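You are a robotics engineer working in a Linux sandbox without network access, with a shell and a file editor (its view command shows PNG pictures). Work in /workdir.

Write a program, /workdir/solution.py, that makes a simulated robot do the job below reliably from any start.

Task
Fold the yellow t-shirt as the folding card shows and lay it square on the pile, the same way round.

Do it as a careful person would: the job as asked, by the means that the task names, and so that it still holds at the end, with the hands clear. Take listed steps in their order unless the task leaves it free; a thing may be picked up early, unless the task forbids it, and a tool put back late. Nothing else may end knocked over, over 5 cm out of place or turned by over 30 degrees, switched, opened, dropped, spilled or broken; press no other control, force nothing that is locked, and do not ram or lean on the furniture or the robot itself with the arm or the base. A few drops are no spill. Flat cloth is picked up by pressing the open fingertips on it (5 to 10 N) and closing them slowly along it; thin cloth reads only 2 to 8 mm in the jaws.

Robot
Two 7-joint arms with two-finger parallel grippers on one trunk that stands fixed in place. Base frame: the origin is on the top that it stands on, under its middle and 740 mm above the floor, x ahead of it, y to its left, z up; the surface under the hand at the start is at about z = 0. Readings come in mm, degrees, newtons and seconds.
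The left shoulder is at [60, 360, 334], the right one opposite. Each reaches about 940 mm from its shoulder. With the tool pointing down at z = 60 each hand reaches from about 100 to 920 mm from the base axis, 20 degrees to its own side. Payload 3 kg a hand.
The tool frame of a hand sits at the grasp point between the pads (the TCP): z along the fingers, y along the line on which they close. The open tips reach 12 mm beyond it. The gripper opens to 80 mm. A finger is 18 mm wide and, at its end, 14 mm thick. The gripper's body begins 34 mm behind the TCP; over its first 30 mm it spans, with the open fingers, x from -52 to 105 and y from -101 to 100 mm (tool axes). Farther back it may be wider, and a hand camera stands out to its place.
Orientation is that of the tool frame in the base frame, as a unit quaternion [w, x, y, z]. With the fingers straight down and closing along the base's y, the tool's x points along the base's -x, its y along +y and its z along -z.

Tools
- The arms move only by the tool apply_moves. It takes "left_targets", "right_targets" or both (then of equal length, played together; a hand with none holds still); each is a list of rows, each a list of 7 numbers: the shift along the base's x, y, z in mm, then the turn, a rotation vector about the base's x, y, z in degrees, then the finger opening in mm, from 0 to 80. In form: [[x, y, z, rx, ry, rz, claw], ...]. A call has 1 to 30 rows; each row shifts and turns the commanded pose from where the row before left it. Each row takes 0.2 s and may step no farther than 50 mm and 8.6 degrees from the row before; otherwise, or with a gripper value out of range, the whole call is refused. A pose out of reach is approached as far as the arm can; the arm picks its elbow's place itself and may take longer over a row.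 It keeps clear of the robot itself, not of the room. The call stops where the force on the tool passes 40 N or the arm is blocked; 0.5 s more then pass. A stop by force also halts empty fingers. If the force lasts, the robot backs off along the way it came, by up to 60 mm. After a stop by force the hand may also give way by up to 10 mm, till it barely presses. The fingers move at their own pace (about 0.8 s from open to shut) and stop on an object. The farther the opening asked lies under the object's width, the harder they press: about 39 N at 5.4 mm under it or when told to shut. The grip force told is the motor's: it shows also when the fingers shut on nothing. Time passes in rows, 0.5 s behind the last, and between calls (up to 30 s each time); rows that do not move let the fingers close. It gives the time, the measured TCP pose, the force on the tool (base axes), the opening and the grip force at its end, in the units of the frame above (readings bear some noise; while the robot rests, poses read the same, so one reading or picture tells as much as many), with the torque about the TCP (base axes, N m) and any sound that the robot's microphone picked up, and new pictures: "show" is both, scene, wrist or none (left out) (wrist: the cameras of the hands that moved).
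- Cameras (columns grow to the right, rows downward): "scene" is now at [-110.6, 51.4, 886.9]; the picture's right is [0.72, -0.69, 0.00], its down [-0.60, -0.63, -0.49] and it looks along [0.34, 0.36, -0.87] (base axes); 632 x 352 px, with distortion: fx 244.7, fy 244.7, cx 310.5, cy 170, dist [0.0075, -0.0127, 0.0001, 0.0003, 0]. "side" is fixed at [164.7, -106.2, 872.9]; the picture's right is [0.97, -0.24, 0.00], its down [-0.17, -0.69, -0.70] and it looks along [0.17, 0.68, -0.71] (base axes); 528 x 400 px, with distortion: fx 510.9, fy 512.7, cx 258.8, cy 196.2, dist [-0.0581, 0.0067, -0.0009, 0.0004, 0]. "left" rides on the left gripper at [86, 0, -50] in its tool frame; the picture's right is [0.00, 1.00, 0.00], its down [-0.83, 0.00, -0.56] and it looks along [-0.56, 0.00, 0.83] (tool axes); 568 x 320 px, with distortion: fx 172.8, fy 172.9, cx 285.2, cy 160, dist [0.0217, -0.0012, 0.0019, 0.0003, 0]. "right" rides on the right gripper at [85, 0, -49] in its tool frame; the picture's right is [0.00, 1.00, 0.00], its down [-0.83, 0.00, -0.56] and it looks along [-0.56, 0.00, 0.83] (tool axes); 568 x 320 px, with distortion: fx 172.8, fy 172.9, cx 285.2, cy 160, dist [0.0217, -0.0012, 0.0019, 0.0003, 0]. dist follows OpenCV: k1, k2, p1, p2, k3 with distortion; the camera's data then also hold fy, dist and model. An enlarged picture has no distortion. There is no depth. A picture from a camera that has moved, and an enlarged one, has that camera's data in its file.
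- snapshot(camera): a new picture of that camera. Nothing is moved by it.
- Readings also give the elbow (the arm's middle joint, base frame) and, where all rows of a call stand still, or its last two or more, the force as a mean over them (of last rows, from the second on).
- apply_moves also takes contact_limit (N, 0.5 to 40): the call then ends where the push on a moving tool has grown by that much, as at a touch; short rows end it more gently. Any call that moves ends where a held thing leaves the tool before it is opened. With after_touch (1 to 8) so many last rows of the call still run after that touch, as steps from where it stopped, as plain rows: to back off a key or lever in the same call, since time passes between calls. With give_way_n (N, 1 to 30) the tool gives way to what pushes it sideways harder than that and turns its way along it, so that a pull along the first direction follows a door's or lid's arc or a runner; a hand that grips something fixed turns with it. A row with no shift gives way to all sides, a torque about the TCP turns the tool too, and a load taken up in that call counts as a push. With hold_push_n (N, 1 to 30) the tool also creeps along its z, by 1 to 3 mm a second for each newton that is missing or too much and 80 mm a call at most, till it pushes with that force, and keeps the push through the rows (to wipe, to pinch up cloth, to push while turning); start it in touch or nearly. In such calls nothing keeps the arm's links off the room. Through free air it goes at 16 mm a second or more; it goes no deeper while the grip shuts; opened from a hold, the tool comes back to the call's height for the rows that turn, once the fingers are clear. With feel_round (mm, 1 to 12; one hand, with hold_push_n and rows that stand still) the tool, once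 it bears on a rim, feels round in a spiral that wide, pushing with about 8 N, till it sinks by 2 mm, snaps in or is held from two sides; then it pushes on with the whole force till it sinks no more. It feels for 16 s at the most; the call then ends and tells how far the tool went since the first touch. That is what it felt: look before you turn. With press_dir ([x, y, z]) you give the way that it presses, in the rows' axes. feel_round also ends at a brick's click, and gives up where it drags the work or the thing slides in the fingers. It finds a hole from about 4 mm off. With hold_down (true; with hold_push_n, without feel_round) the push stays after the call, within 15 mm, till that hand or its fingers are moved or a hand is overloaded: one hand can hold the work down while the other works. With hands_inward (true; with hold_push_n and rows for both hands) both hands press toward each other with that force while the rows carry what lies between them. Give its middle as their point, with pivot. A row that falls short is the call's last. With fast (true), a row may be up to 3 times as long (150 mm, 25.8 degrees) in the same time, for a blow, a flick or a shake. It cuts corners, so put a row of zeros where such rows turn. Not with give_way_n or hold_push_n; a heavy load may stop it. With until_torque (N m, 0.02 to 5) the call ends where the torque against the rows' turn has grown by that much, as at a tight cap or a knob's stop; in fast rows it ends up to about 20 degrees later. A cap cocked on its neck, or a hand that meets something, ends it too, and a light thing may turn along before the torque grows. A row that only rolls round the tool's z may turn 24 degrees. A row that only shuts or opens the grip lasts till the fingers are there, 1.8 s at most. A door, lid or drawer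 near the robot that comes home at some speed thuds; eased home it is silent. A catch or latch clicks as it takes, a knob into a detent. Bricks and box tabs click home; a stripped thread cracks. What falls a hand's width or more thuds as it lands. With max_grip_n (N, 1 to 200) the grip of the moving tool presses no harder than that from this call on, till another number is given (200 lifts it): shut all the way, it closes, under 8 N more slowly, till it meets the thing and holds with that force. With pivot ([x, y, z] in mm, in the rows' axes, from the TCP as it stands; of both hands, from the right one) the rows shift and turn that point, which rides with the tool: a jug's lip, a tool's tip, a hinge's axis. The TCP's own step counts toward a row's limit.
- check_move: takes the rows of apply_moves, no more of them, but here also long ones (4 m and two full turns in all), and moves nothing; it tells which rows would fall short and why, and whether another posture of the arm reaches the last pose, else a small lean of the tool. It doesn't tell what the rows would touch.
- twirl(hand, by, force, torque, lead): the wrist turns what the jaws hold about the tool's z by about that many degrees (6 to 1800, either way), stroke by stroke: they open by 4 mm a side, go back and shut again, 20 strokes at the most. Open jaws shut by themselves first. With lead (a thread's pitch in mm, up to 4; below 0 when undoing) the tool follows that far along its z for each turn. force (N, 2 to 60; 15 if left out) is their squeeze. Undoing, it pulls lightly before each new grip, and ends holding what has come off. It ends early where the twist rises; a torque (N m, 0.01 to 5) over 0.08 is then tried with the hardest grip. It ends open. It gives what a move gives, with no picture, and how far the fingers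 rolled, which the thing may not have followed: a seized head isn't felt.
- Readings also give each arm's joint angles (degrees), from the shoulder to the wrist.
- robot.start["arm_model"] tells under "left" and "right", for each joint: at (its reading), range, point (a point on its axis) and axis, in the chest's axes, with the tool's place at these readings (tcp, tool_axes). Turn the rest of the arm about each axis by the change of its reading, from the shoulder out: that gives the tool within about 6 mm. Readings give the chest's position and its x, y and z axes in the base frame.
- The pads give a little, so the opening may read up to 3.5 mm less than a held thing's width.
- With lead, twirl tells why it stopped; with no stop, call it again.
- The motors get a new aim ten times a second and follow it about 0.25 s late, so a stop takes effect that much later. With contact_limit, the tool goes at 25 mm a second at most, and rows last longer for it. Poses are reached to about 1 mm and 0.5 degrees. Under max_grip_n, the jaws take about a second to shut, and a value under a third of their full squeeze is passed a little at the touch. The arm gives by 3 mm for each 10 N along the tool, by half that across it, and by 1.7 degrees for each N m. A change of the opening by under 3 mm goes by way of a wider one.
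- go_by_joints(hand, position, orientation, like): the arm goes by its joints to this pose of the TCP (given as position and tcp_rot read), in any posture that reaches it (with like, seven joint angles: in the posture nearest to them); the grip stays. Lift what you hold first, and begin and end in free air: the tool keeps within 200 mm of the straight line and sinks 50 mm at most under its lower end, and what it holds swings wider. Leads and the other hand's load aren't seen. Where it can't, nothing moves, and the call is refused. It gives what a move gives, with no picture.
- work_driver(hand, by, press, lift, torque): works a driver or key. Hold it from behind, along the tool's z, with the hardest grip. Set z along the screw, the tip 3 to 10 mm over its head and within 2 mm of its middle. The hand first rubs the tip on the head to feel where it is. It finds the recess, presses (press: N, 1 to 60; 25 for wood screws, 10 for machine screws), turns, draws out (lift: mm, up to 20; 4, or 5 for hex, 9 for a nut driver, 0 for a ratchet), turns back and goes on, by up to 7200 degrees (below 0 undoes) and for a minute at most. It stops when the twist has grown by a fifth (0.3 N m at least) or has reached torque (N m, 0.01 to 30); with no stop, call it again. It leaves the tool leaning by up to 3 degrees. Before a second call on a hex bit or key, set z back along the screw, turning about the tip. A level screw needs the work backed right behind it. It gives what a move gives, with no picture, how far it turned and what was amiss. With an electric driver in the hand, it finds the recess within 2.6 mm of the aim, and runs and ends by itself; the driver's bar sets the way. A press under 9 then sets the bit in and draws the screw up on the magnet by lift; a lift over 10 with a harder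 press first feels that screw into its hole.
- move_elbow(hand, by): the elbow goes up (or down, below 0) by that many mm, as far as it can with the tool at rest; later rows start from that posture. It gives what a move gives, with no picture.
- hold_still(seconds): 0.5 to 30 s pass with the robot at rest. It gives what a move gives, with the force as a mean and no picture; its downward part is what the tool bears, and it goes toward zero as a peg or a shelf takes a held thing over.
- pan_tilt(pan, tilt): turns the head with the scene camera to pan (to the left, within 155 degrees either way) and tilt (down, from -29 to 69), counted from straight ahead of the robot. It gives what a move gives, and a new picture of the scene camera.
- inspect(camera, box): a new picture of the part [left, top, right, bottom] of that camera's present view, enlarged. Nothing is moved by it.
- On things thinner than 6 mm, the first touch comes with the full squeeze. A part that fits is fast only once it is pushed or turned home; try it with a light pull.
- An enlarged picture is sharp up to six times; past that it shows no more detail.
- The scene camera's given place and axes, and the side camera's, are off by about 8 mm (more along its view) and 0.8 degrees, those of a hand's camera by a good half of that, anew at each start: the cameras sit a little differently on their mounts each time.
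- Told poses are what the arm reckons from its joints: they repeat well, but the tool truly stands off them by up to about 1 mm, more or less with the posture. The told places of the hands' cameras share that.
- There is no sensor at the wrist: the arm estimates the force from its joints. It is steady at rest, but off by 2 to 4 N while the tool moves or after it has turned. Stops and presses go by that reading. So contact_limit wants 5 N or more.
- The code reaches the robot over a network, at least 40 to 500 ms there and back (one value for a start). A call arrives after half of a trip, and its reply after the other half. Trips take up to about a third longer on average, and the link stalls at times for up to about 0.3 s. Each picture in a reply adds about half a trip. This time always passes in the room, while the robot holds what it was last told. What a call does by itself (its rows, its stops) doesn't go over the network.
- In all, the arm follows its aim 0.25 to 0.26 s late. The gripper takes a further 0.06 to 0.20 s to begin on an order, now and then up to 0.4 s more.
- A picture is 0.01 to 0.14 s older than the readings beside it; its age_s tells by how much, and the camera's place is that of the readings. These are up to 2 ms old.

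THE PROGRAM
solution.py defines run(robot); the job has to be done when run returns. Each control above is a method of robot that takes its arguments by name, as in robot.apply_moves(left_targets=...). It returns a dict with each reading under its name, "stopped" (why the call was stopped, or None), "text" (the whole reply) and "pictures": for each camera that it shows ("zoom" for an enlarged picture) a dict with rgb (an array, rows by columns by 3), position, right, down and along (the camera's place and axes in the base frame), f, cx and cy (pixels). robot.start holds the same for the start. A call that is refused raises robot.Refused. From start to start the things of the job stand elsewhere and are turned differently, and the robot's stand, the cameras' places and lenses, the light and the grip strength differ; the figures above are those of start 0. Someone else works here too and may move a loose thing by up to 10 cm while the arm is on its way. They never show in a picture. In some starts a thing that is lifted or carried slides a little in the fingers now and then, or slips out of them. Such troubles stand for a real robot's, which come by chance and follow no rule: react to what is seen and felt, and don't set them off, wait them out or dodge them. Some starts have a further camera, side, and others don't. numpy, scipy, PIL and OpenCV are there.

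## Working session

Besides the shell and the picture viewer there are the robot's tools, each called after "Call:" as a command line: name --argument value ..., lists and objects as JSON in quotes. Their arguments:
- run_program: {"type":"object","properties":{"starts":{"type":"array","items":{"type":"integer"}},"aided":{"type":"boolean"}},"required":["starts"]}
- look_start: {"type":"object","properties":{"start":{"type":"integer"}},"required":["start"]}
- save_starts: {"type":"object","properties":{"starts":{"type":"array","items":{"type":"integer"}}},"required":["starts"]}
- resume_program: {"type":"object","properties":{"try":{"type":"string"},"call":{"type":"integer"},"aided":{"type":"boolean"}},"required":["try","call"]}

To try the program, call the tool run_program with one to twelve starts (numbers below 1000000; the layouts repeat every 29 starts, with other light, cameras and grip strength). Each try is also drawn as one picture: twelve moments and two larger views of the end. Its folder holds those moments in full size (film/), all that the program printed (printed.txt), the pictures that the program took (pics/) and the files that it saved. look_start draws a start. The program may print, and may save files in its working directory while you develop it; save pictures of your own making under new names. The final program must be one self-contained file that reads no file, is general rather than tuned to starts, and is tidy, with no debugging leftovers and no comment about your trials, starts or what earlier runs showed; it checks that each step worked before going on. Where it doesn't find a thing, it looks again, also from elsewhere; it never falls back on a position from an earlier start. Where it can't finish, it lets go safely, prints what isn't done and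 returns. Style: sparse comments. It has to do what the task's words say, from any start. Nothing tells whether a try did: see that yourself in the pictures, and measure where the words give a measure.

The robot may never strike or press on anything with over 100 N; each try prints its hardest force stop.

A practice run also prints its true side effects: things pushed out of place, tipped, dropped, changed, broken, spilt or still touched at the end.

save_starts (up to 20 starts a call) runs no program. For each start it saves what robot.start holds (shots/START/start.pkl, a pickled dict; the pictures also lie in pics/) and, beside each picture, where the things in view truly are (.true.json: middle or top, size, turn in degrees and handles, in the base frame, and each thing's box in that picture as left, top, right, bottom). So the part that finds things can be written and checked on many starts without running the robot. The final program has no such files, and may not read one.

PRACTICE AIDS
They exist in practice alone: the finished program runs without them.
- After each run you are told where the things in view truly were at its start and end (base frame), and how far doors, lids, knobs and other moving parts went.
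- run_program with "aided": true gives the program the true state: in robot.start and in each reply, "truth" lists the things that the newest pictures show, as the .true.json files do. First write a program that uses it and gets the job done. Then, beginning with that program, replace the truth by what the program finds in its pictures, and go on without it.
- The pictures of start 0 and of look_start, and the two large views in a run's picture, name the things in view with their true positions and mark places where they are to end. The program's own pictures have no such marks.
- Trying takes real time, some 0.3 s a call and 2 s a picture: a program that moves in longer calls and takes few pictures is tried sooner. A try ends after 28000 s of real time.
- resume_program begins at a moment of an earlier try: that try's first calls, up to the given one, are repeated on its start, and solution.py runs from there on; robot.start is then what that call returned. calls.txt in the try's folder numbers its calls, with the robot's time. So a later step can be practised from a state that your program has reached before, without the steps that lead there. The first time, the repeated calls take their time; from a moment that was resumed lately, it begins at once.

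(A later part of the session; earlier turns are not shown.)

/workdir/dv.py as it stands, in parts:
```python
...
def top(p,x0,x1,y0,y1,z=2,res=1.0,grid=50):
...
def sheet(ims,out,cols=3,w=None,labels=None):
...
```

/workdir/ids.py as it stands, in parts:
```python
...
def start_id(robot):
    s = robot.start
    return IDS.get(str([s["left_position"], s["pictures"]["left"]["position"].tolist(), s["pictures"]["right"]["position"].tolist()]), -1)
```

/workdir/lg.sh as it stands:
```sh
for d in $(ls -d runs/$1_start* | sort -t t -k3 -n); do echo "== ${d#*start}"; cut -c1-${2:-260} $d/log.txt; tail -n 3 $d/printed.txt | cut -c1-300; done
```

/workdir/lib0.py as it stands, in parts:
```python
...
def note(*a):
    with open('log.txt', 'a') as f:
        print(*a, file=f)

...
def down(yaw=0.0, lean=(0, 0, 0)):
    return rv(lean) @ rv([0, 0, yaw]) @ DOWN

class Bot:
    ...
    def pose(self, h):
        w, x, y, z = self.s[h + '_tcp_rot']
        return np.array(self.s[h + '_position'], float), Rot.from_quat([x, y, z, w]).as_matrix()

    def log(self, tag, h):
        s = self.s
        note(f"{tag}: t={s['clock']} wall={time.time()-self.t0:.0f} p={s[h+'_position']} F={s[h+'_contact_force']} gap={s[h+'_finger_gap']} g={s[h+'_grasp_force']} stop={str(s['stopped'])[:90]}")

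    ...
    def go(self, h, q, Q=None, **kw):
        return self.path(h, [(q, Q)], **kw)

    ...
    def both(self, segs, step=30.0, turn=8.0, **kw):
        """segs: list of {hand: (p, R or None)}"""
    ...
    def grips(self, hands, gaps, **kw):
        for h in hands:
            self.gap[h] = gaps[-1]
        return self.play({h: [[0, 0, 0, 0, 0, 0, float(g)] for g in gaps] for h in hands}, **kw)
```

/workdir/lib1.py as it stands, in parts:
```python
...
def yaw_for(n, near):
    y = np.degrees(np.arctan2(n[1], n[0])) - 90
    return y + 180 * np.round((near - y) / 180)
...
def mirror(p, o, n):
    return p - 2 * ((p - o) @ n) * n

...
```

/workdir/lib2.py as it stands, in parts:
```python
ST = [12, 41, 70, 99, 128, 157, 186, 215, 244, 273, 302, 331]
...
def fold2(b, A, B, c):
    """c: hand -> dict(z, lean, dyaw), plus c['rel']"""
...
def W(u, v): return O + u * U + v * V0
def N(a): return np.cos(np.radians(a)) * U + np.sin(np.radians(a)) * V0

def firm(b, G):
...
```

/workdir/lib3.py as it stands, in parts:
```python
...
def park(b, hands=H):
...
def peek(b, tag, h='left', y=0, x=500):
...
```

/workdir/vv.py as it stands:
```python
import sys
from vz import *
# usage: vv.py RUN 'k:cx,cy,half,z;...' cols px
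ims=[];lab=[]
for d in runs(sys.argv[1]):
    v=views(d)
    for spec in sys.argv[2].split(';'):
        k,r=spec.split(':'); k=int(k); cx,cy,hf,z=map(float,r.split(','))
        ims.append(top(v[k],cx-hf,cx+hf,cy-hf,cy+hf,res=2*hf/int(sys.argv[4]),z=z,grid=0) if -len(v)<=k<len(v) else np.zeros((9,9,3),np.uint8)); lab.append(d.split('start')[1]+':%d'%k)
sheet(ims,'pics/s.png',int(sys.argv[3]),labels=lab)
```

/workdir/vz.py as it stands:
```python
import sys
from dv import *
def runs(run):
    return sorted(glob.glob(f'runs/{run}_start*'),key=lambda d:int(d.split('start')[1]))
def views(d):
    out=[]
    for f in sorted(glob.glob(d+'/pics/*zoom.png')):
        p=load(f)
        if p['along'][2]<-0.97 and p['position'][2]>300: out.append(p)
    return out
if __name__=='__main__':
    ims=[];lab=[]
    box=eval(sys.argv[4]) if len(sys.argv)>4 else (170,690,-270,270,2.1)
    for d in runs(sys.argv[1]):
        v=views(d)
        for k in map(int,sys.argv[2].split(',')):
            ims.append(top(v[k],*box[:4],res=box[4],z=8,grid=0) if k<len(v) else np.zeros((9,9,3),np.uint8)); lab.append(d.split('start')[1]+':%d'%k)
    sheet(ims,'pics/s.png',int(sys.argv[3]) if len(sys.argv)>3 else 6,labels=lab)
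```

View /workdir/pics/s.png

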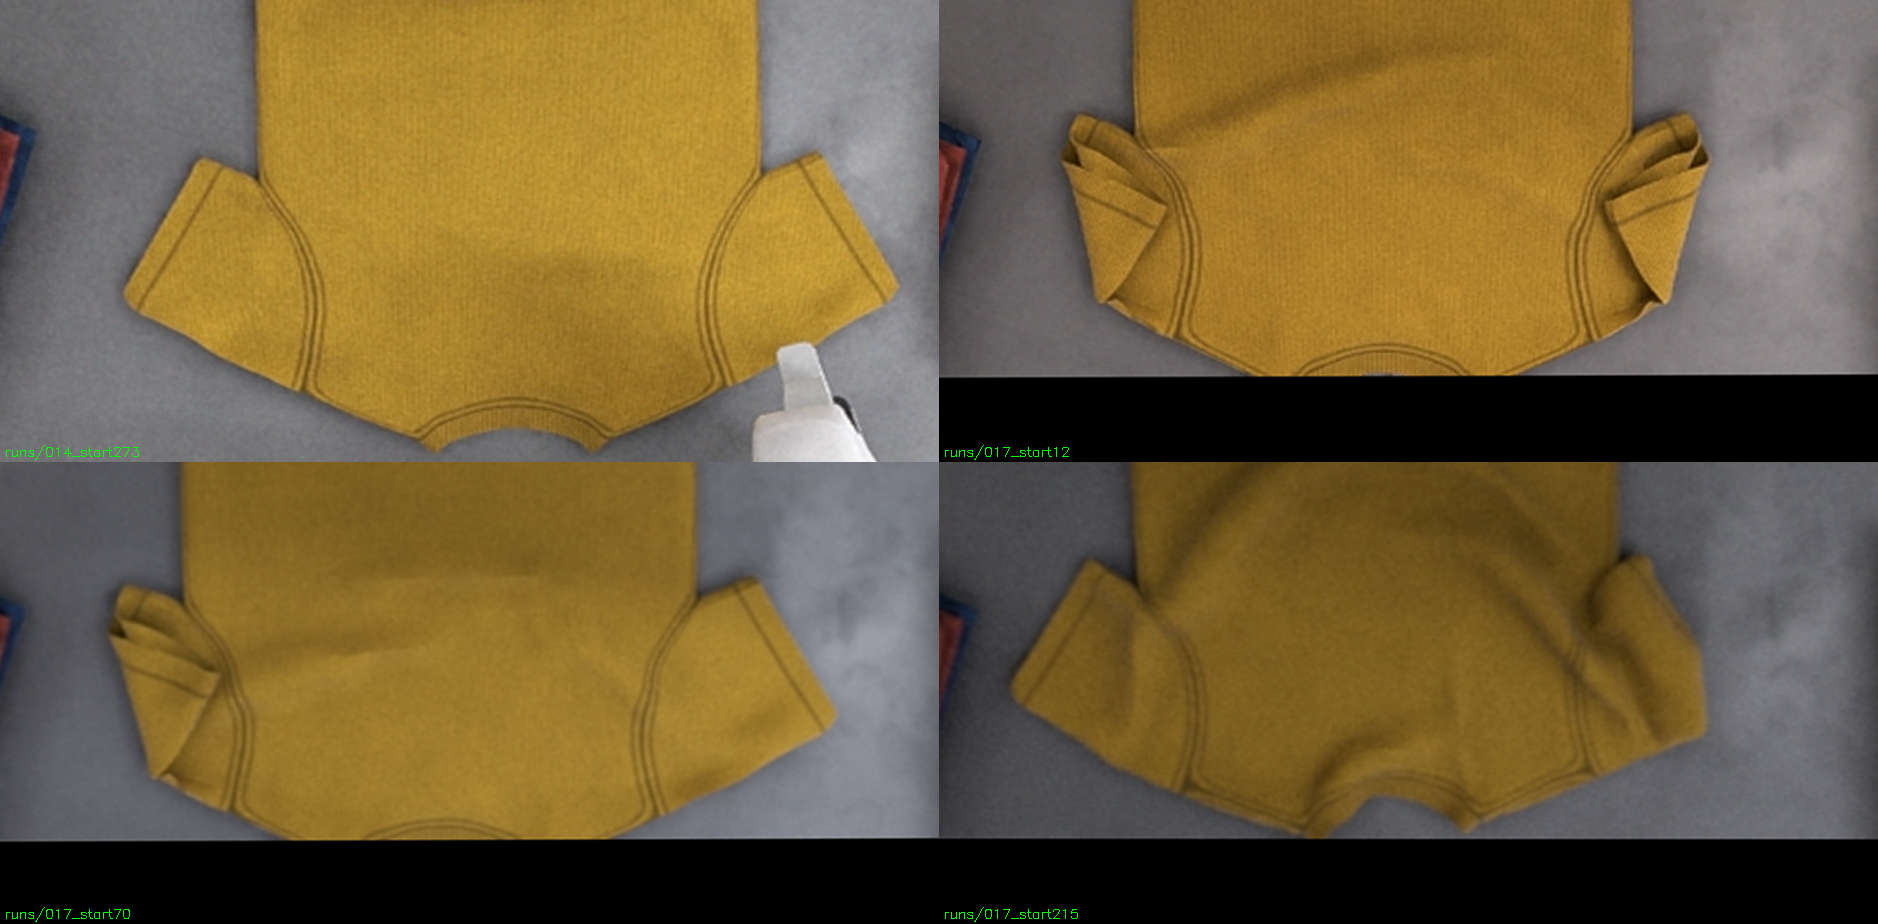

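```bash
cd /workdir; sed -i 's/^for d in.*/for d in $(ls -d runs\/$1_start* | sort -V); do echo "== ${d#*start}"; cut -c1-${2:-260} $d\/log.txt; tail -n 3 $d\/printed.txt | cut -c1-300; done/' lg.sh; chmod +x lg.sh
cat > e12.py <<'E'

PARK = {'left': [450, 340, 380], 'right': [450, -340, 380]}
def run(robot):
    b = Bot(robot)
    i = ST.index(start_id(robot)); lane = 30
    v, lean, side, z, ret = [(175, 40, 0, 65, 'back'), (175, 40, 0, 65, 'out'), (175, 20, 0, 65, 'back'), (175, 20, 0, 90, 'out'), (175, 0, 0, 65, 'back'), (175, 0, 0, 95, 'out'),
        (175, 0, 25, 75, 'out'), (175, 0, 0, 35, 'out'), (175, 20, 20, 75, 'back'), (175, 10, 0, 60, 'fold'), (190, 20, 20, 75, 'out'), (190, 0, 0, 80, 'back')][i]
    note(v, lean, side, z, ret)
    park(b)
    slack = 120; ut = np.interp(v, [66, 140, 252], [440, 411, 346]); d = ut - 391
    G = {h: dict(e=W(ut, v * S[h]), n=N(30 * S[h]), yaw=yaw_for(N(30 * S[h]), -60 * S[h]), depth=32, gap=36) for h in H}
    A = firm(b, G)
    half = np.linalg.norm(A['left'] - A['right']) / 2
    P = lambda x, z, sl, y, l=0, f=1, sd=0: {h: ([x, lane * f + S[h] * (half - sl / 2), z], down(-y * S[h], [-sd * S[h], -l, 0])) for h in H}
    b.both([P(565, 45, 10, 60, 0, 0), P(560, 100, slack, 60, 0, 0), P(580, 250, slack, 60), P(690, 425 + d, slack, 60, 20), P(720, 425 + d, slack, 60, 25)], step=30)
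    xe = 335 - d - (65 - z) * .2
    b.both([P(715, 390 + d, slack / 2, 60, 25), P(615, 280, 6, 120, 10), P(475, 160, 3, 120, lean / 3), P(395, 70 + z / 2, 2, 120, lean * .8, 1, side * .7), P(xe, z, 2, 120, lean, 1, side)], step=25)
    b.r.snapshot(camera='left')
    if ret == 'fold':
        for h in ('right', 'left'):
            o = 'left' if h == 'right' else 'right'
            if h == 'right': b.go(o, b.pose(o)[0] + [0, 0, -25])
            a = b.pose(h)[0][:2]; V = np.array([0., S[h]])
            fold2(b, {h: a}, {h: mirror(a, np.array([0, lane]) + 90 * V, V)}, {h: dict(z=55, lean=20, dyaw=60 * S[h]), 'rel': 'plain', 'k': .6})
            park(b, [h])
    else:
        b.grips(H, [60, 60])
        b.r.snapshot(camera='left')
        m = {'back': (-35, 25, 25), 'out': (0, 55, 20)}[ret]
        b.both([{h: (b.pose(h)[0] + [m[0], m[1] * S[h], m[2]], None) for h in H}, {h: (b.pose(h)[0] + [m[0] / 2, (m[1] + 15) * S[h], m[2] + 80], None) for h in H}], step=20)
        b.r.snapshot(camera='left')
        park(b)
    peek(b, 'flipped', 'left', lane, 540)
E
cat lib0.py ids.py lib1.py lib2.py lib3.py e12.py > solution.py; python3 -c "import solution"
```

```text
(no output)
```

Call:
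run_program --starts '[12,41,70,99,128,157,186,215,244,273,302,331]' --aided true

```text
start 12: the program ran to its end; ended at 38 s after 19 calls; force stops 0; side effects: none; picture: runs/018_start12/film.png
truly, at the start (base frame, mm): yellow t-shirt middle [436.0, 0.0, 2.0], its own corners (two of the hem, then the upper outer ends) [[193.0, 150.0, 2.0], [217.0, -182.0, 2.0], [568.0, -243.0, 3.0], [533.0, 260.0, 3.0]], the middle of its top edge [639.0, 15.0, 2.0], 100% lying open; folding card middle [642.0, 457.0, 107.0], turned -88.0 degrees; leaflet middle [689.0, -500.0, 133.0], turned -90.0 degrees; small wire guard middle [350.0, -410.0, 77.0], turned -90.0 degrees; folded red t-shirt middle [342.0, 416.0, 31.0], turned -102.0 degrees; black thumb nut middle [436.0, -496.0, 70.0], turned -90.0 degrees; spinner nut middle [350.0, -410.0, 61.0], turned -90.0 degrees; folded blue t-shirt middle [351.0, 415.0, 10.0], turned -105.0 degrees; cracked propeller middle [350.0, -410.0, 40.0], turned -70.0 degrees; exhaust fan middle [350.0, -410.0, 37.0], turned -90.0 degrees; black thumb nut middle [264.0, -324.0, 70.0], turned -90.0 degrees
truly, at the end (base frame, mm): yellow t-shirt middle [463.0, 31.0, 5.0], its own corners (two of the hem, then the upper outer ends) [[664.0, 181.0, 1.0], [684.0, -127.0, 2.0], [385.0, -137.0, 27.0], [396.0, 182.0, 27.0]], the middle of its top edge [346.0, 30.0, 23.0], 87% lying open; small wire guard middle [350.0, -410.0, 77.0], turned -90.0 degrees; spinner nut middle [350.0, -410.0, 61.0], turned -90.0 degrees; black thumb nut middle [436.0, -496.0, 70.0], turned -90.0 degrees; black thumb nut middle [264.0, -324.0, 70.0], turned -90.0 degrees; cracked propeller middle [350.0, -410.0, 40.0], turned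 -70.0 degrees; exhaust fan middle [350.0, -410.0, 37.0], turned -90.0 degrees; leaflet middle [689.0, -500.0, 133.0], turned -90.0 degrees

start 41: the program ran to its end; ended at 38 s after 19 calls; force stops 0; side effects: none; picture: runs/018_start41/film.png
truly, at the start (base frame, mm): yellow t-shirt middle [436.0, 0.0, 2.0], its own corners (two of the hem, then the upper outer ends) [[193.0, 150.0, 2.0], [217.0, -182.0, 2.0], [568.0, -243.0, 3.0], [533.0, 260.0, 3.0]], the middle of its top edge [639.0, 15.0, 2.0], 100% lying open; leaflet middle [689.0, -500.0, 133.0], turned -90.0 degrees; folding card middle [642.0, 457.0, 107.0], turned -88.0 degrees; black thumb nut middle [436.0, -496.0, 70.0], turned -90.0 degrees; small wire guard middle [350.0, -410.0, 77.0], turned -90.0 degrees; folded red t-shirt middle [342.0, 416.0, 31.0], turned -102.0 degrees; cracked propeller middle [350.0, -410.0, 40.0], turned -70.0 degrees; exhaust fan middle [350.0, -410.0, 37.0], turned -90.0 degrees; folded blue t-shirt middle [351.0, 415.0, 10.0], turned -105.0 degrees; black thumb nut middle [264.0, -324.0, 70.0], turned -90.0 degrees
truly, at the end (base frame, mm): yellow t-shirt middle [466.0, 29.0, 4.0], its own corners (two of the hem, then the upper outer ends) [[667.0, 191.0, 2.0], [686.0, -127.0, 5.0], [355.0, -208.0, 14.0], [394.0, 185.0, 18.0]], the middle of its top edge [279.0, 34.0, 2.0], 97% lying open; small wire guard middle [350.0, -410.0, 77.0], turned -90.0 degrees; black thumb nut middle [436.0, -496.0, 70.0], turned -90.0 degrees; black thumb nut middle [264.0, -324.0, 70.0], turned -90.0 degrees; cracked propeller middle [350.0, -410.0, 40.0], turned -70.0 degrees; exhaust fan middle [350.0, -410.0, 37.0], turned -90.0 degrees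; leaflet middle [689.0, -500.0, 133.0], turned -90.0 degrees

start 70: the program ran to its end; ended at 42 s after 19 calls; force stops 0; side effects: none; picture: runs/018_start70/film.png
truly, at the start (base frame, mm): yellow t-shirt middle [436.0, 1.0, 2.0], its own corners (two of the hem, then the upper outer ends) [[193.0, 150.0, 2.0], [217.0, -182.0, 2.0], [568.0, -243.0, 3.0], [533.0, 260.0, 3.0]], the middle of its top edge [639.0, 15.0, 2.0], 100% lying open; folding card middle [642.0, 457.0, 107.0], turned -88.0 degrees; small wire guard middle [350.0, -410.0, 77.0], turned -90.0 degrees; leaflet middle [689.0, -500.0, 133.0], turned -90.0 degrees; black thumb nut middle [436.0, -496.0, 70.0], turned -90.0 degrees; cracked propeller middle [350.0, -410.0, 40.0], turned -70.0 degrees; exhaust fan middle [350.0, -410.0, 37.0], turned -90.0 degrees; black thumb nut middle [264.0, -324.0, 70.0], turned -90.0 degrees; folded red t-shirt middle [341.0, 416.0, 31.0], turned -102.0 degrees; folded blue t-shirt middle [351.0, 415.0, 10.0], turned -105.0 degrees
truly, at the end (base frame, mm): yellow t-shirt middle [457.0, 35.0, 5.0], its own corners (two of the hem, then the upper outer ends) [[683.0, 194.0, 2.0], [673.0, -124.0, 2.0], [383.0, -112.0, 19.0], [388.0, 182.0, 19.0]], the middle of its top edge [369.0, 36.0, 8.0], 83% lying open; small wire guard middle [350.0, -410.0, 77.0], turned -90.0 degrees; spinner nut middle [350.0, -410.0, 61.0], turned -90.0 degrees; black thumb nut middle [436.0, -496.0, 70.0], turned -90.0 degrees; black thumb nut middle [264.0, -324.0, 70.0], turned -90.0 degrees; cracked propeller middle [350.0, -410.0, 40.0], turned -70.0 degrees; exhaust fan middle [350.0, -410.0, 37.0], turned -90.0 degrees; leaflet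 middle [689.0, -500.0, 133.0], turned -90.0 degrees

start 99: the program ran to its end; ended at 39 s after 19 calls; force stops 0; side effects: none; picture: runs/018_start99/film.png
truly, at the start (base frame, mm): yellow t-shirt middle [436.0, 0.0, 2.0], its own corners (two of the hem, then the upper outer ends) [[193.0, 150.0, 2.0], [217.0, -182.0, 2.0], [568.0, -243.0, 3.0], [533.0, 260.0, 3.0]], the middle of its top edge [639.0, 15.0, 2.0], 100% lying open; folding card middle [642.0, 457.0, 107.0], turned -88.0 degrees; leaflet middle [689.0, -500.0, 133.0], turned -90.0 degrees; small wire guard middle [350.0, -410.0, 77.0], turned -90.0 degrees; black thumb nut middle [436.0, -496.0, 70.0], turned -90.0 degrees; cracked propeller middle [350.0, -410.0, 40.0], turned -70.0 degrees; exhaust fan middle [350.0, -410.0, 37.0], turned -90.0 degrees; black thumb nut middle [264.0, -324.0, 70.0], turned -90.0 degrees; folded red t-shirt middle [342.0, 416.0, 31.0], turned -102.0 degrees; folded blue t-shirt middle [351.0, 415.0, 10.0], turned -105.0 degrees
truly, at the end (base frame, mm): yellow t-shirt middle [459.0, 29.0, 5.0], its own corners (two of the hem, then the upper outer ends) [[670.0, 184.0, 2.0], [662.0, -140.0, 12.0], [352.0, -203.0, 15.0], [391.0, 199.0, 19.0]], the middle of its top edge [384.0, 36.0, 6.0], 84% lying open; small wire guard middle [350.0, -410.0, 77.0], turned -90.0 degrees; black thumb nut middle [436.0, -496.0, 70.0], turned -90.0 degrees; black thumb nut middle [264.0, -324.0, 70.0], turned -90.0 degrees; cracked propeller middle [350.0, -410.0, 40.0], turned -70.0 degrees; exhaust fan middle [350.0, -410.0, 37.0], turned -90.0 degrees; leaflet middle [689.0, -500.0, 133.0], turned -90.0 degrees

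start 128: the program ran to its end; ended at 43 s after 19 calls; force stops 0; side effects: none; picture: runs/018_start128/film.png
truly, at the start (base frame, mm): yellow t-shirt middle [436.0, 0.0, 2.0], its own corners (two of the hem, then the upper outer ends) [[193.0, 150.0, 2.0], [217.0, -182.0, 2.0], [568.0, -243.0, 3.0], [533.0, 260.0, 3.0]], the middle of its top edge [639.0, 15.0, 2.0], 100% lying open; leaflet middle [689.0, -500.0, 133.0], turned -90.0 degrees; folding card middle [642.0, 457.0, 107.0], turned -88.0 degrees; black thumb nut middle [436.0, -496.0, 70.0], turned -90.0 degrees; small wire guard middle [350.0, -410.0, 77.0], turned -90.0 degrees; spinner nut middle [350.0, -410.0, 61.0], turned -90.0 degrees; cracked propeller middle [350.0, -410.0, 40.0], turned -70.0 degrees; exhaust fan middle [350.0, -410.0, 37.0], turned -90.0 degrees; folded red t-shirt middle [342.0, 416.0, 31.0], turned -102.0 degrees; folded blue t-shirt middle [351.0, 415.0, 10.0], turned -105.0 degrees; black thumb nut middle [264.0, -324.0, 70.0], turned -90.0 degrees
truly, at the end (base frame, mm): yellow t-shirt middle [453.0, 33.0, 5.0], its own corners (two of the hem, then the upper outer ends) [[669.0, 199.0, 2.0], [672.0, -126.0, 7.0], [359.0, -202.0, 14.0], [394.0, 205.0, 18.0]], the middle of its top edge [374.0, 26.0, 6.0], 85% lying open; small wire guard middle [350.0, -410.0, 77.0], turned -90.0 degrees; spinner nut middle [350.0, -410.0, 61.0], turned -90.0 degrees; black thumb nut middle [436.0, -496.0, 70.0], turned -90.0 degrees; black thumb nut middle [264.0, -324.0, 70.0], turned -90.0 degrees; cracked propeller middle [350.0, -410.0, 40.0], turned -70.0 degrees; exhaust fan middle [350.0, -410.0, 37.0], turned -90.0 degrees; leaflet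 middle [689.0, -500.0, 133.0], turned -90.0 degrees

start 157: the program ran to its end; ended at 36 s after 19 calls; force stops 0; side effects: none; picture: runs/018_start157/film.png
truly, at the start (base frame, mm): yellow t-shirt middle [436.0, 0.0, 2.0], its own corners (two of the hem, then the upper outer ends) [[193.0, 150.0, 2.0], [217.0, -182.0, 2.0], [568.0, -243.0, 3.0], [533.0, 260.0, 3.0]], the middle of its top edge [639.0, 15.0, 2.0], 100% lying open; leaflet middle [689.0, -500.0, 133.0], turned -90.0 degrees; folding card middle [642.0, 457.0, 107.0], turned -88.0 degrees; folded red t-shirt middle [342.0, 416.0, 31.0], turned -102.0 degrees; folded blue t-shirt middle [351.0, 415.0, 10.0], turned -105.0 degrees; small wire guard middle [350.0, -410.0, 77.0], turned -90.0 degrees; cracked propeller middle [350.0, -410.0, 40.0], turned -70.0 degrees; exhaust fan middle [350.0, -410.0, 37.0], turned -90.0 degrees; black thumb nut middle [264.0, -324.0, 70.0], turned -90.0 degrees
truly, at the end (base frame, mm): yellow t-shirt middle [445.0, 28.0, 6.0], its own corners (two of the hem, then the upper outer ends) [[639.0, 165.0, 5.0], [650.0, -121.0, 1.0], [380.0, -124.0, 18.0], [387.0, 195.0, 18.0]], the middle of its top edge [392.0, 25.0, 6.0], 79% lying open; small wire guard middle [350.0, -410.0, 77.0], turned -90.0 degrees; black thumb nut middle [436.0, -496.0, 70.0], turned -90.0 degrees; black thumb nut middle [264.0, -324.0, 70.0], turned -90.0 degrees; cracked propeller middle [350.0, -410.0, 40.0], turned -70.0 degrees; exhaust fan middle [350.0, -410.0, 37.0], turned -90.0 degrees; leaflet middle [689.0, -500.0, 133.0], turned -90.0 degrees

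start 186: the program ran to its end; ended at 48 s after 24 calls; force stops 0; side effects: none; picture: runs/018_start186/film.png
truly, at the start (base frame, mm): yellow t-shirt middle [436.0, 0.0, 2.0], its own corners (two of the hem, then the upper outer ends) [[193.0, 150.0, 2.0], [217.0, -182.0, 2.0], [568.0, -243.0, 3.0], [533.0, 260.0, 3.0]], the middle of its top edge [639.0, 15.0, 2.0], 100% lying open; folding card middle [642.0, 457.0, 107.0], turned -88.0 degrees; small wire guard middle [350.0, -410.0, 77.0], turned -90.0 degrees; black thumb nut middle [264.0, -324.0, 70.0], turned -90.0 degrees; cracked propeller middle [350.0, -410.0, 40.0], turned -70.0 degrees; black thumb nut middle [436.0, -496.0, 70.0], turned -90.0 degrees; exhaust fan middle [350.0, -410.0, 37.0], turned -90.0 degrees; folded red t-shirt middle [342.0, 416.0, 31.0], turned -102.0 degrees; folded blue t-shirt middle [351.0, 415.0, 10.0], turned -105.0 degrees; leaflet middle [689.0, -500.0, 133.0], turned -90.0 degrees
truly, at the end (base frame, mm): yellow t-shirt middle [466.0, 32.0, 5.0], its own corners (two of the hem, then the upper outer ends) [[671.0, 199.0, 2.0], [674.0, -117.0, 1.0], [387.0, -125.0, 19.0], [356.0, 263.0, 15.0]], the middle of its top edge [395.0, 25.0, 6.0], 85% lying open; small wire guard middle [350.0, -410.0, 77.0], turned -90.0 degrees; black thumb nut middle [436.0, -496.0, 70.0], turned -90.0 degrees; black thumb nut middle [264.0, -324.0, 70.0], turned -90.0 degrees; cracked propeller middle [350.0, -410.0, 40.0], turned -70.0 degrees; exhaust fan middle [350.0, -410.0, 37.0], turned -90.0 degrees; leaflet middle [689.0, -500.0, 133.0], turned -90.0 degrees

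start 215: the program ran to its end; ended at 56 s after 31 calls; force stops 0; side effects: none; picture: runs/018_start215/film.png
truly, at the start (base frame, mm): yellow t-shirt middle [436.0, 1.0, 2.0], its own corners (two of the hem, then the upper outer ends) [[193.0, 150.0, 2.0], [217.0, -182.0, 2.0], [568.0, -243.0, 3.0], [533.0, 260.0, 3.0]], the middle of its top edge [639.0, 15.0, 2.0], 100% lying open; folding card middle [642.0, 457.0, 107.0], turned -88.0 degrees; small wire guard middle [350.0, -410.0, 77.0], turned -90.0 degrees; black thumb nut middle [436.0, -496.0, 70.0], turned -90.0 degrees; leaflet middle [689.0, -500.0, 133.0], turned -90.0 degrees; cracked propeller middle [350.0, -410.0, 40.0], turned -70.0 degrees; exhaust fan middle [350.0, -410.0, 37.0], turned -90.0 degrees; black thumb nut middle [264.0, -324.0, 70.0], turned -90.0 degrees; folded red t-shirt middle [341.0, 416.0, 31.0], turned -102.0 degrees; folded blue t-shirt middle [351.0, 415.0, 10.0], turned -105.0 degrees
truly, at the end (base frame, mm): yellow t-shirt middle [435.0, 1.0, 4.0], its own corners (two of the hem, then the upper outer ends) [[199.0, 153.0, 2.0], [221.0, -179.0, 2.0], [546.0, -230.0, 1.0], [539.0, 222.0, 2.0]], the middle of its top edge [634.0, 14.0, 2.0], 96% lying open; small wire guard middle [350.0, -410.0, 77.0], turned -90.0 degrees; black thumb nut middle [436.0, -496.0, 70.0], turned -90.0 degrees; black thumb nut middle [264.0, -324.0, 70.0], turned -90.0 degrees; cracked propeller middle [350.0, -410.0, 40.0], turned -70.0 degrees; exhaust fan middle [350.0, -410.0, 37.0], turned -90.0 degrees; leaflet middle [689.0, -500.0, 133.0], turned -90.0 degrees

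start 244: the program ran to its end; ended at 46 s after 19 calls; force stops 0; side effects: none; picture: runs/018_start244/film.png
truly, at the start (base frame, mm): yellow t-shirt middle [436.0, 0.0, 2.0], its own corners (two of the hem, then the upper outer ends) [[193.0, 150.0, 2.0], [217.0, -182.0, 2.0], [568.0, -243.0, 3.0], [533.0, 260.0, 3.0]], the middle of its top edge [639.0, 15.0, 2.0], 100% lying open; folding card middle [642.0, 457.0, 107.0], turned -88.0 degrees; small wire guard middle [350.0, -410.0, 77.0], turned -90.0 degrees; spinner nut middle [350.0, -410.0, 61.0], turned -90.0 degrees; black thumb nut middle [264.0, -324.0, 70.0], turned -90.0 degrees; folded red t-shirt middle [342.0, 416.0, 31.0], turned -102.0 degrees; cracked propeller middle [350.0, -410.0, 40.0], turned -70.0 degrees; exhaust fan middle [350.0, -410.0, 37.0], turned -90.0 degrees; black thumb nut middle [436.0, -496.0, 70.0], turned -90.0 degrees; folded blue t-shirt middle [351.0, 415.0, 10.0], turned -105.0 degrees; leaflet middle [689.0, -500.0, 133.0], turned -90.0 degrees
truly, at the end (base frame, mm): yellow t-shirt middle [489.0, 22.0, 6.0], its own corners (two of the hem, then the upper outer ends) [[681.0, 178.0, 2.0], [687.0, -137.0, 2.0], [427.0, -133.0, 27.0], [381.0, 262.0, 13.0]], the middle of its top edge [433.0, 26.0, 6.0], 79% lying open; small wire guard middle [350.0, -410.0, 77.0], turned -90.0 degrees; spinner nut middle [350.0, -410.0, 61.0], turned -90.0 degrees; black thumb nut middle [436.0, -496.0, 70.0], turned -90.0 degrees; black thumb nut middle [264.0, -324.0, 70.0], turned -90.0 degrees; cracked propeller middle [350.0, -410.0, 40.0], turned -70.0 degrees; exhaust fan middle [350.0, -410.0, 37.0], turned -90.0 degrees; leaflet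 middle [689.0, -500.0, 133.0], turned -90.0 degrees

start 273: the program ran to its end; ended at 49 s after 23 calls; force stops 0; side effects: none; picture: runs/018_start273/film.png
truly, at the start (base frame, mm): yellow t-shirt middle [436.0, 0.0, 2.0], its own corners (two of the hem, then the upper outer ends) [[193.0, 150.0, 2.0], [217.0, -182.0, 2.0], [568.0, -243.0, 3.0], [533.0, 260.0, 3.0]], the middle of its top edge [639.0, 15.0, 2.0], 100% lying open; small wire guard middle [350.0, -410.0, 77.0], turned -90.0 degrees; folding card middle [642.0, 457.0, 107.0], turned -88.0 degrees; black thumb nut middle [436.0, -496.0, 70.0], turned -90.0 degrees; leaflet middle [689.0, -500.0, 133.0], turned -90.0 degrees; cracked propeller middle [350.0, -410.0, 40.0], turned -70.0 degrees; exhaust fan middle [350.0, -410.0, 37.0], turned -90.0 degrees; black thumb nut middle [264.0, -324.0, 70.0], turned -90.0 degrees; folded red t-shirt middle [342.0, 416.0, 31.0], turned -102.0 degrees; folded blue t-shirt middle [351.0, 415.0, 10.0], turned -105.0 degrees
truly, at the end (base frame, mm): yellow t-shirt middle [447.0, 26.0, 10.0], its own corners (two of the hem, then the upper outer ends) [[644.0, 203.0, 2.0], [668.0, -120.0, 4.0], [371.0, -100.0, 27.0], [389.0, 85.0, 40.0]], the middle of its top edge [329.0, 16.0, 23.0], 65% lying open; small wire guard middle [350.0, -410.0, 77.0], turned -90.0 degrees; black thumb nut middle [436.0, -496.0, 70.0], turned -90.0 degrees; black thumb nut middle [264.0, -324.0, 70.0], turned -90.0 degrees; cracked propeller middle [350.0, -410.0, 40.0], turned -70.0 degrees; exhaust fan middle [350.0, -410.0, 37.0], turned -90.0 degrees; leaflet middle [689.0, -500.0, 133.0], turned -90.0 degrees

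start 302: the program ran to its end; ended at 50 s after 19 calls; force stops 0; side effects: pressed on wallx+ with the arm or base; picture: runs/018_start302/film.png
truly, at the start (base frame, mm): yellow t-shirt middle [436.0, 0.0, 2.0], its own corners (two of the hem, then the upper outer ends) [[193.0, 150.0, 2.0], [217.0, -182.0, 2.0], [568.0, -243.0, 3.0], [533.0, 260.0, 3.0]], the middle of its top edge [639.0, 15.0, 2.0], 100% lying open; leaflet middle [689.0, -500.0, 133.0], turned -90.0 degrees; black thumb nut middle [436.0, -496.0, 70.0], turned -90.0 degrees; small wire guard middle [350.0, -410.0, 77.0], turned -90.0 degrees; folding card middle [642.0, 457.0, 107.0], turned -88.0 degrees; cracked propeller middle [350.0, -410.0, 40.0], turned -70.0 degrees; exhaust fan middle [350.0, -410.0, 37.0], turned -90.0 degrees; black thumb nut middle [264.0, -324.0, 70.0], turned -90.0 degrees; folded red t-shirt middle [342.0, 416.0, 31.0], turned -102.0 degrees; folded blue t-shirt middle [351.0, 415.0, 10.0], turned -105.0 degrees; scrap tray middle [472.0, -650.0, 13.0], turned -90.0 degrees
truly, at the end (base frame, mm): yellow t-shirt middle [477.0, 29.0, 5.0], its own corners (two of the hem, then the upper outer ends) [[685.0, 192.0, 2.0], [692.0, -125.0, 2.0], [365.0, -210.0, 14.0], [399.0, 244.0, 26.0]], the middle of its top edge [421.0, 20.0, 7.0], 84% lying open; small wire guard middle [350.0, -410.0, 77.0], turned -90.0 degrees; black thumb nut middle [436.0, -496.0, 70.0], turned -90.0 degrees; black thumb nut middle [264.0, -324.0, 70.0], turned -90.0 degrees; cracked propeller middle [350.0, -410.0, 40.0], turned -70.0 degrees; exhaust fan middle [350.0, -410.0, 37.0], turned -90.0 degrees; leaflet middle [689.0, -500.0, 133.0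], turned -90.0 degrees

start 331: the program ran to its end; ended at 43 s after 19 calls; force stops 0; side effects: none; picture: runs/018_start331/film.png
truly, at the start (base frame, mm): yellow t-shirt middle [436.0, 0.0, 2.0], its own corners (two of the hem, then the upper outer ends) [[193.0, 150.0, 2.0], [217.0, -182.0, 2.0], [568.0, -243.0, 3.0], [533.0, 260.0, 3.0]], the middle of its top edge [639.0, 15.0, 2.0], 100% lying open; leaflet middle [689.0, -500.0, 133.0], turned -90.0 degrees; folding card middle [642.0, 457.0, 107.0], turned -88.0 degrees; black thumb nut middle [436.0, -496.0, 70.0], turned -90.0 degrees; small wire guard middle [350.0, -410.0, 77.0], turned -90.0 degrees; cracked propeller middle [350.0, -410.0, 40.0], turned -70.0 degrees; exhaust fan middle [350.0, -410.0, 37.0], turned -90.0 degrees; folded red t-shirt middle [342.0, 416.0, 31.0], turned -102.0 degrees; folded blue t-shirt middle [351.0, 415.0, 10.0], turned -105.0 degrees; black thumb nut middle [264.0, -324.0, 70.0], turned -90.0 degrees
truly, at the end (base frame, mm): yellow t-shirt middle [458.0, 30.0, 5.0], its own corners (two of the hem, then the upper outer ends) [[672.0, 181.0, 11.0], [677.0, -129.0, 4.0], [344.0, -212.0, 12.0], [340.0, 269.0, 14.0]], the middle of its top edge [399.0, 27.0, 6.0], 85% lying open; small wire guard middle [350.0, -410.0, 77.0], turned -90.0 degrees; black thumb nut middle [436.0, -496.0, 70.0], turned -90.0 degrees; black thumb nut middle [264.0, -324.0, 70.0], turned -90.0 degrees; cracked propeller middle [350.0, -410.0, 40.0], turned -70.0 degrees; exhaust fan middle [350.0, -410.0, 37.0], turned -90.0 degrees; leaflet middle [689.0, -500.0, 133.0], turned -90.0 degrees
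```

```bash
cd /workdir; ./lg.sh 018 200; python3 vv.py 018 '0:510,30,290,4' 6 320
```

```text
== 12
175 40 0 65 back
  shut [(3.2, 16.8, 14.6), (4.0, 5.4, 14.4)]
   !! 24.0 ["left hand out of reach, approached as far as the arm can: row 6 (row 6: the arm would meet the robot's body; short by 9.0 mm and 0.0 degrees)"] [15.0, 316.0, 653.9] [50.0, -354.0, 660.1]
flipped 38.0 {'own_corners': [[664.0, 181.0, 1.0], [684.0, -127.0, 2.0], [385.0, -137.0, 27.0], [396.0, 182.0, 27.0]], 'neck': [346.0, 30.0, 23.0], 'top_z': 43.0}
== 41
175 40 0 65 out
  shut [(4.5, 6.1, 14.0), (3.8, 4.6, 14.4)]
flipped 37.3 {'own_corners': [[667.0, 191.0, 2.0], [686.0, -127.0, 5.0], [355.0, -208.0, 14.0], [394.0, 185.0, 18.0]], 'neck': [279.0, 34.0, 2.0], 'top_z': 24.0}
== 70
175 20 0 65 back
  shut [(3.8, 7.8, 14.5), (4.0, 5.7, 14.4)]
flipped 41.8 {'own_corners': [[683.0, 194.0, 2.0], [673.0, -124.0, 2.0], [383.0, -112.0, 19.0], [388.0, 182.0, 19.0]], 'neck': [369.0, 36.0, 8.0], 'top_z': 50.0}
== 99
175 20 0 90 out
  shut [(4.9, 6.5, 15.1), (3.8, 7.1, 15.1)]
flipped 38.3 {'own_corners': [[670.0, 184.0, 2.0], [662.0, -140.0, 12.0], [352.0, -203.0, 15.0], [391.0, 199.0, 19.0]], 'neck': [384.0, 36.0, 6.0], 'top_z': 38.0}
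== 128
175 0 0 65 back
  shut [(4.2, 5.0, 14.7), (3.4, 6.8, 14.8)]
flipped 42.5 {'own_corners': [[669.0, 199.0, 2.0], [672.0, -126.0, 7.0], [359.0, -202.0, 14.0], [394.0, 205.0, 18.0]], 'neck': [374.0, 26.0, 6.0], 'top_z': 42.0}
== 157
175 0 0 95 out
  shut [(3.8, 8.0, 14.8), (4.1, 4.5, 14.3)]
flipped 35.5 {'own_corners': [[639.0, 165.0, 5.0], [650.0, -121.0, 1.0], [380.0, -124.0, 18.0], [387.0, 195.0, 18.0]], 'neck': [392.0, 25.0, 6.0], 'top_z': 43.0}
== 186
175 0 25 75 out
  shut [(3.8, 10.4, 14.1), (0.0, 32.2, 14.8)]
  shut [(2.6, 40.9, 14.2), (4.8, 4.7, 16.4)]
flipped 48.1 {'own_corners': [[671.0, 199.0, 2.0], [674.0, -117.0, 1.0], [387.0, -125.0, 19.0], [356.0, 263.0, 15.0]], 'neck': [395.0, 25.0, 6.0], 'top_z': 31.0}
== 215
175 0 0 35 out
  shut [(3.9, 6.1, 14.7), (1.2, 0.4, 14.9)]
  shut [(2.3, 33.3, 14.8), (0.0, 26.1, 14.8)]
  shut [(0.0, 26.5, 14.8), (0.0, 26.7, 14.8)]
flipped 55.4 {'own_corners': [[199.0, 153.0, 2.0], [221.0, -179.0, 2.0], [546.0, -230.0, 1.0], [539.0, 222.0, 2.0]], 'neck': [634.0, 14.0, 2.0], 'top_z': 28.0}
== 244
175 20 20 75 back
  shut [(4.7, 8.9, 15.3), (3.9, 5.0, 14.4)]
   !! 26.2 ['stopped in row 24 (left hand): the arm was blocked (forearm on something outside); the commanded pose is now the measured one'] [198.0, 504.1, 593.0] [227.9, -453.0, 597.9]
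flipped 45.7 {'own_corners': [[681.0, 178.0, 2.0], [687.0, -137.0, 2.0], [427.0, -133.0, 27.0], [381.0, 262.0, 13.0]], 'neck': [433.0, 26.0, 6.0], 'top_z': 37.0}
== 273
175 10 0 60 fold
  shut [(3.9, 7.5, 15.2), (4.2, 4.9, 14.2)]
   !! 27.2 ['right hand out of reach, approached as far as the arm can: row 13 (row 13: the arm would meet the other arm; short by 3.0 mm and 0.0 degrees)'] [215.0, 298.2, 615.1] [176.2, -198.0, 593.0
   !! 30.4 ['right hand out of reach, approached as far as the arm can: row 1 (row 1: the arm would meet the other arm; short by 13.0 mm and 0.0 degrees)'] [215.0, 298.2, 615.1] [175.1, -199.0, 594.2]
flipped 48.2 {'own_corners': [[644.0, 203.0, 2.0], [668.0, -120.0, 4.0], [371.0, -100.0, 27.0], [389.0, 85.0, 40.0]], 'neck': [329.0, 16.0, 23.0], 'top_z': 58.0}
== 302
190 20 20 75 out
  shut [(4.4, 4.0, 14.4), (3.7, 4.9, 14.8)]
   !! 27.3 ['stopped in row 25 (left hand): the arm was blocked (forearm on something outside); the commanded pose is now the measured one'] [193.0, 507.1, 594.0] [229.1, -476.0, 588.0]
flipped 49.2 {'own_corners': [[685.0, 192.0, 2.0], [692.0, -125.0, 2.0], [365.0, -210.0, 14.0], [399.0, 244.0, 26.0]], 'neck': [421.0, 20.0, 7.0], 'top_z': 39.0}
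== 331
190 0 0 80 back
  shut [(4.8, 5.2, 15.0), (3.7, 5.6, 14.4)]
flipped 42.3 {'own_corners': [[672.0, 181.0, 11.0], [677.0, -129.0, 4.0], [344.0, -212.0, 12.0], [340.0, 269.0, 14.0]], 'neck': [399.0, 27.0, 6.0], 'top_z': 26.0}
```

View /workdir/pics/s.png

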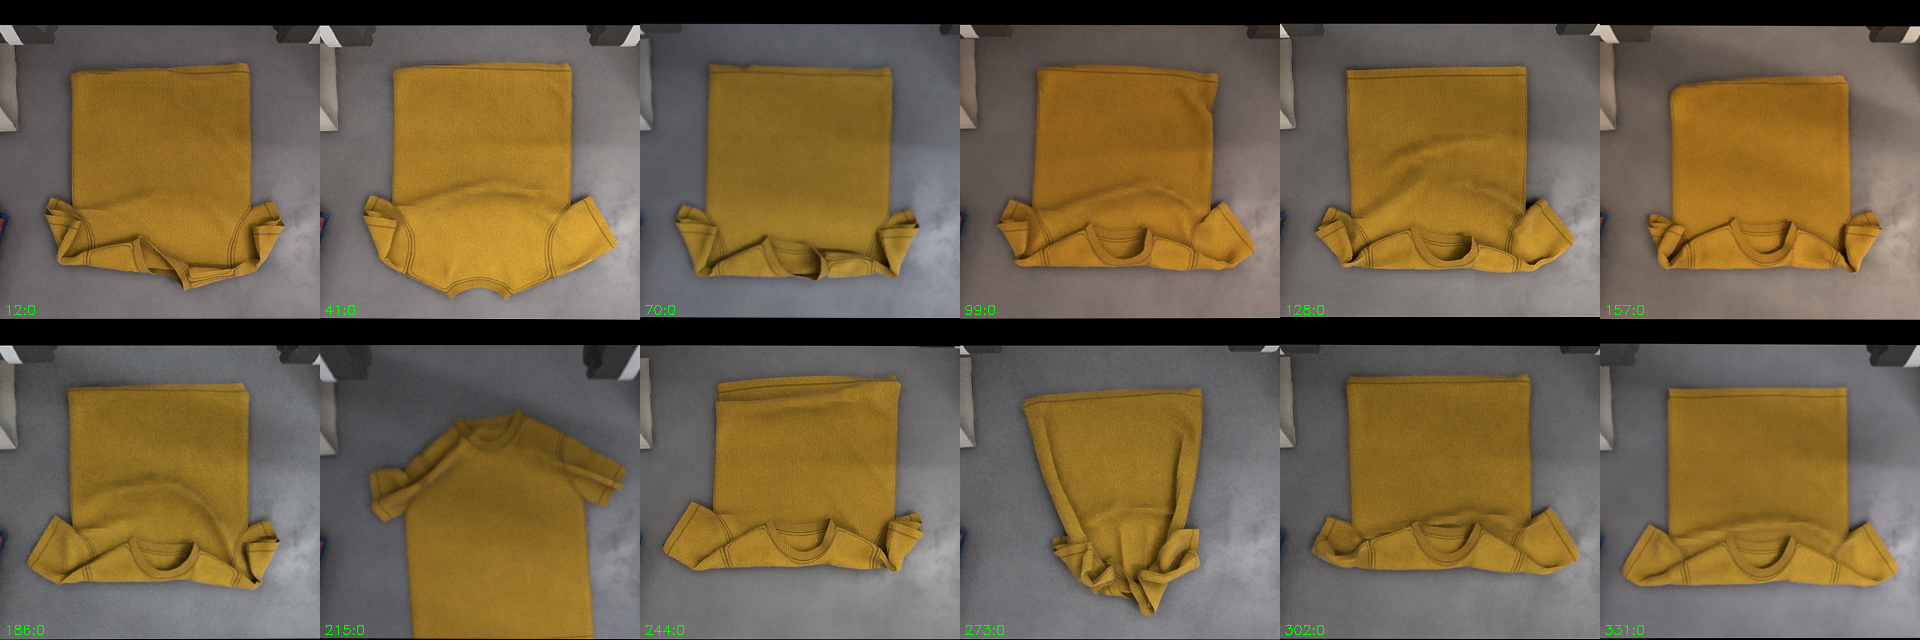

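```bash
cd /workdir; python3 - <<'E'
from vz import *
ims=[];lab=[]
for d in ('runs/014_start128','runs/014_start157','runs/014_start186'):
    v=views(d); ims.append(top(v[0],160,690,-290,290,res=1.0,z=6,grid=50)); lab.append(d)
    print(open(d+'/log.txt').read()[:900])
sheet(ims,'pics/s.png',3,labels=lab)
E
```

```text
sideflip (0, 0)
  shut [(4.6, 9.7, 14.7), (3.4, 30.2, 14.9)] None
   !! 26.4 ['stopped in row 14 (left hand): the arm was blocked (forearm on something outside); the commanded pose is now the measured one']
PARK: t=26.4 wall=153 p=[297.6, 160.6, 334.3] F=[-1.1, -0.5, 1.9] gap=60.4 g=0.0 stop=stopped in row 14 (left hand): the arm was blocked (forearm on something outside); the com
flipped 28.6 {'own_corners': [[185.0, -169.0, 13.0], [183.0, 151.0, 2.0], [520.0, 191.0, 1.0], [525.0, -250.0, 12.0]], 'neck': [614.0, -11.0, 2.0], 'top_z': 21.0}
   !! 32.2 ['stopped in row 7 (left hand): the arm was blocked (forearm on something outside); the commanded pose is now the measured one']

sideflip (1, 0)
  shut [(4.1, 21.2, 14.8), (3.6, 21.1, 14.0)] None
   !! 24.5 ['stopped in row 14 (left hand): the arm was blocked (forearm on something outside); the commanded pose is now the measured one']
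PARK: t=24.5 wall=134 p=[297.8, 161.3, 334.0] F=[0.5, -3.0, -0.7] gap=60.0 g=0.2 stop=stopped in row 14 (left hand): the arm was blocked (forearm on something outside); the com
flipped 27.1 {'own_corners': [[192.0, -149.0, 12.0], [145.0, 32.0, 2.0], [424.0, 212.0, 1.0], [530.0, -252.0, 12.0]], 'neck': [575.0, 1.0, 2.0], 'top_z': 28.0}
   !! 29.4 ['stopped in row 7 (left hand): the arm was blocked (forearm on something outside); the commanded pose is now the measured one']

sideflip (0.5, 1)
  shut [(4.8, 12.6, 15.7), (2.9, 41.4, 14.2)] None
flipped 29.1 {'own_corners': [[182.0, -61.0, 13.0], [158.0, 116.0, 2.0], [479.0, 213.0, 1.0], [529.0, 18.0, 14.0]], 'neck': [600.0, 14.0, 2.0], 'top_z': 26.0}
```

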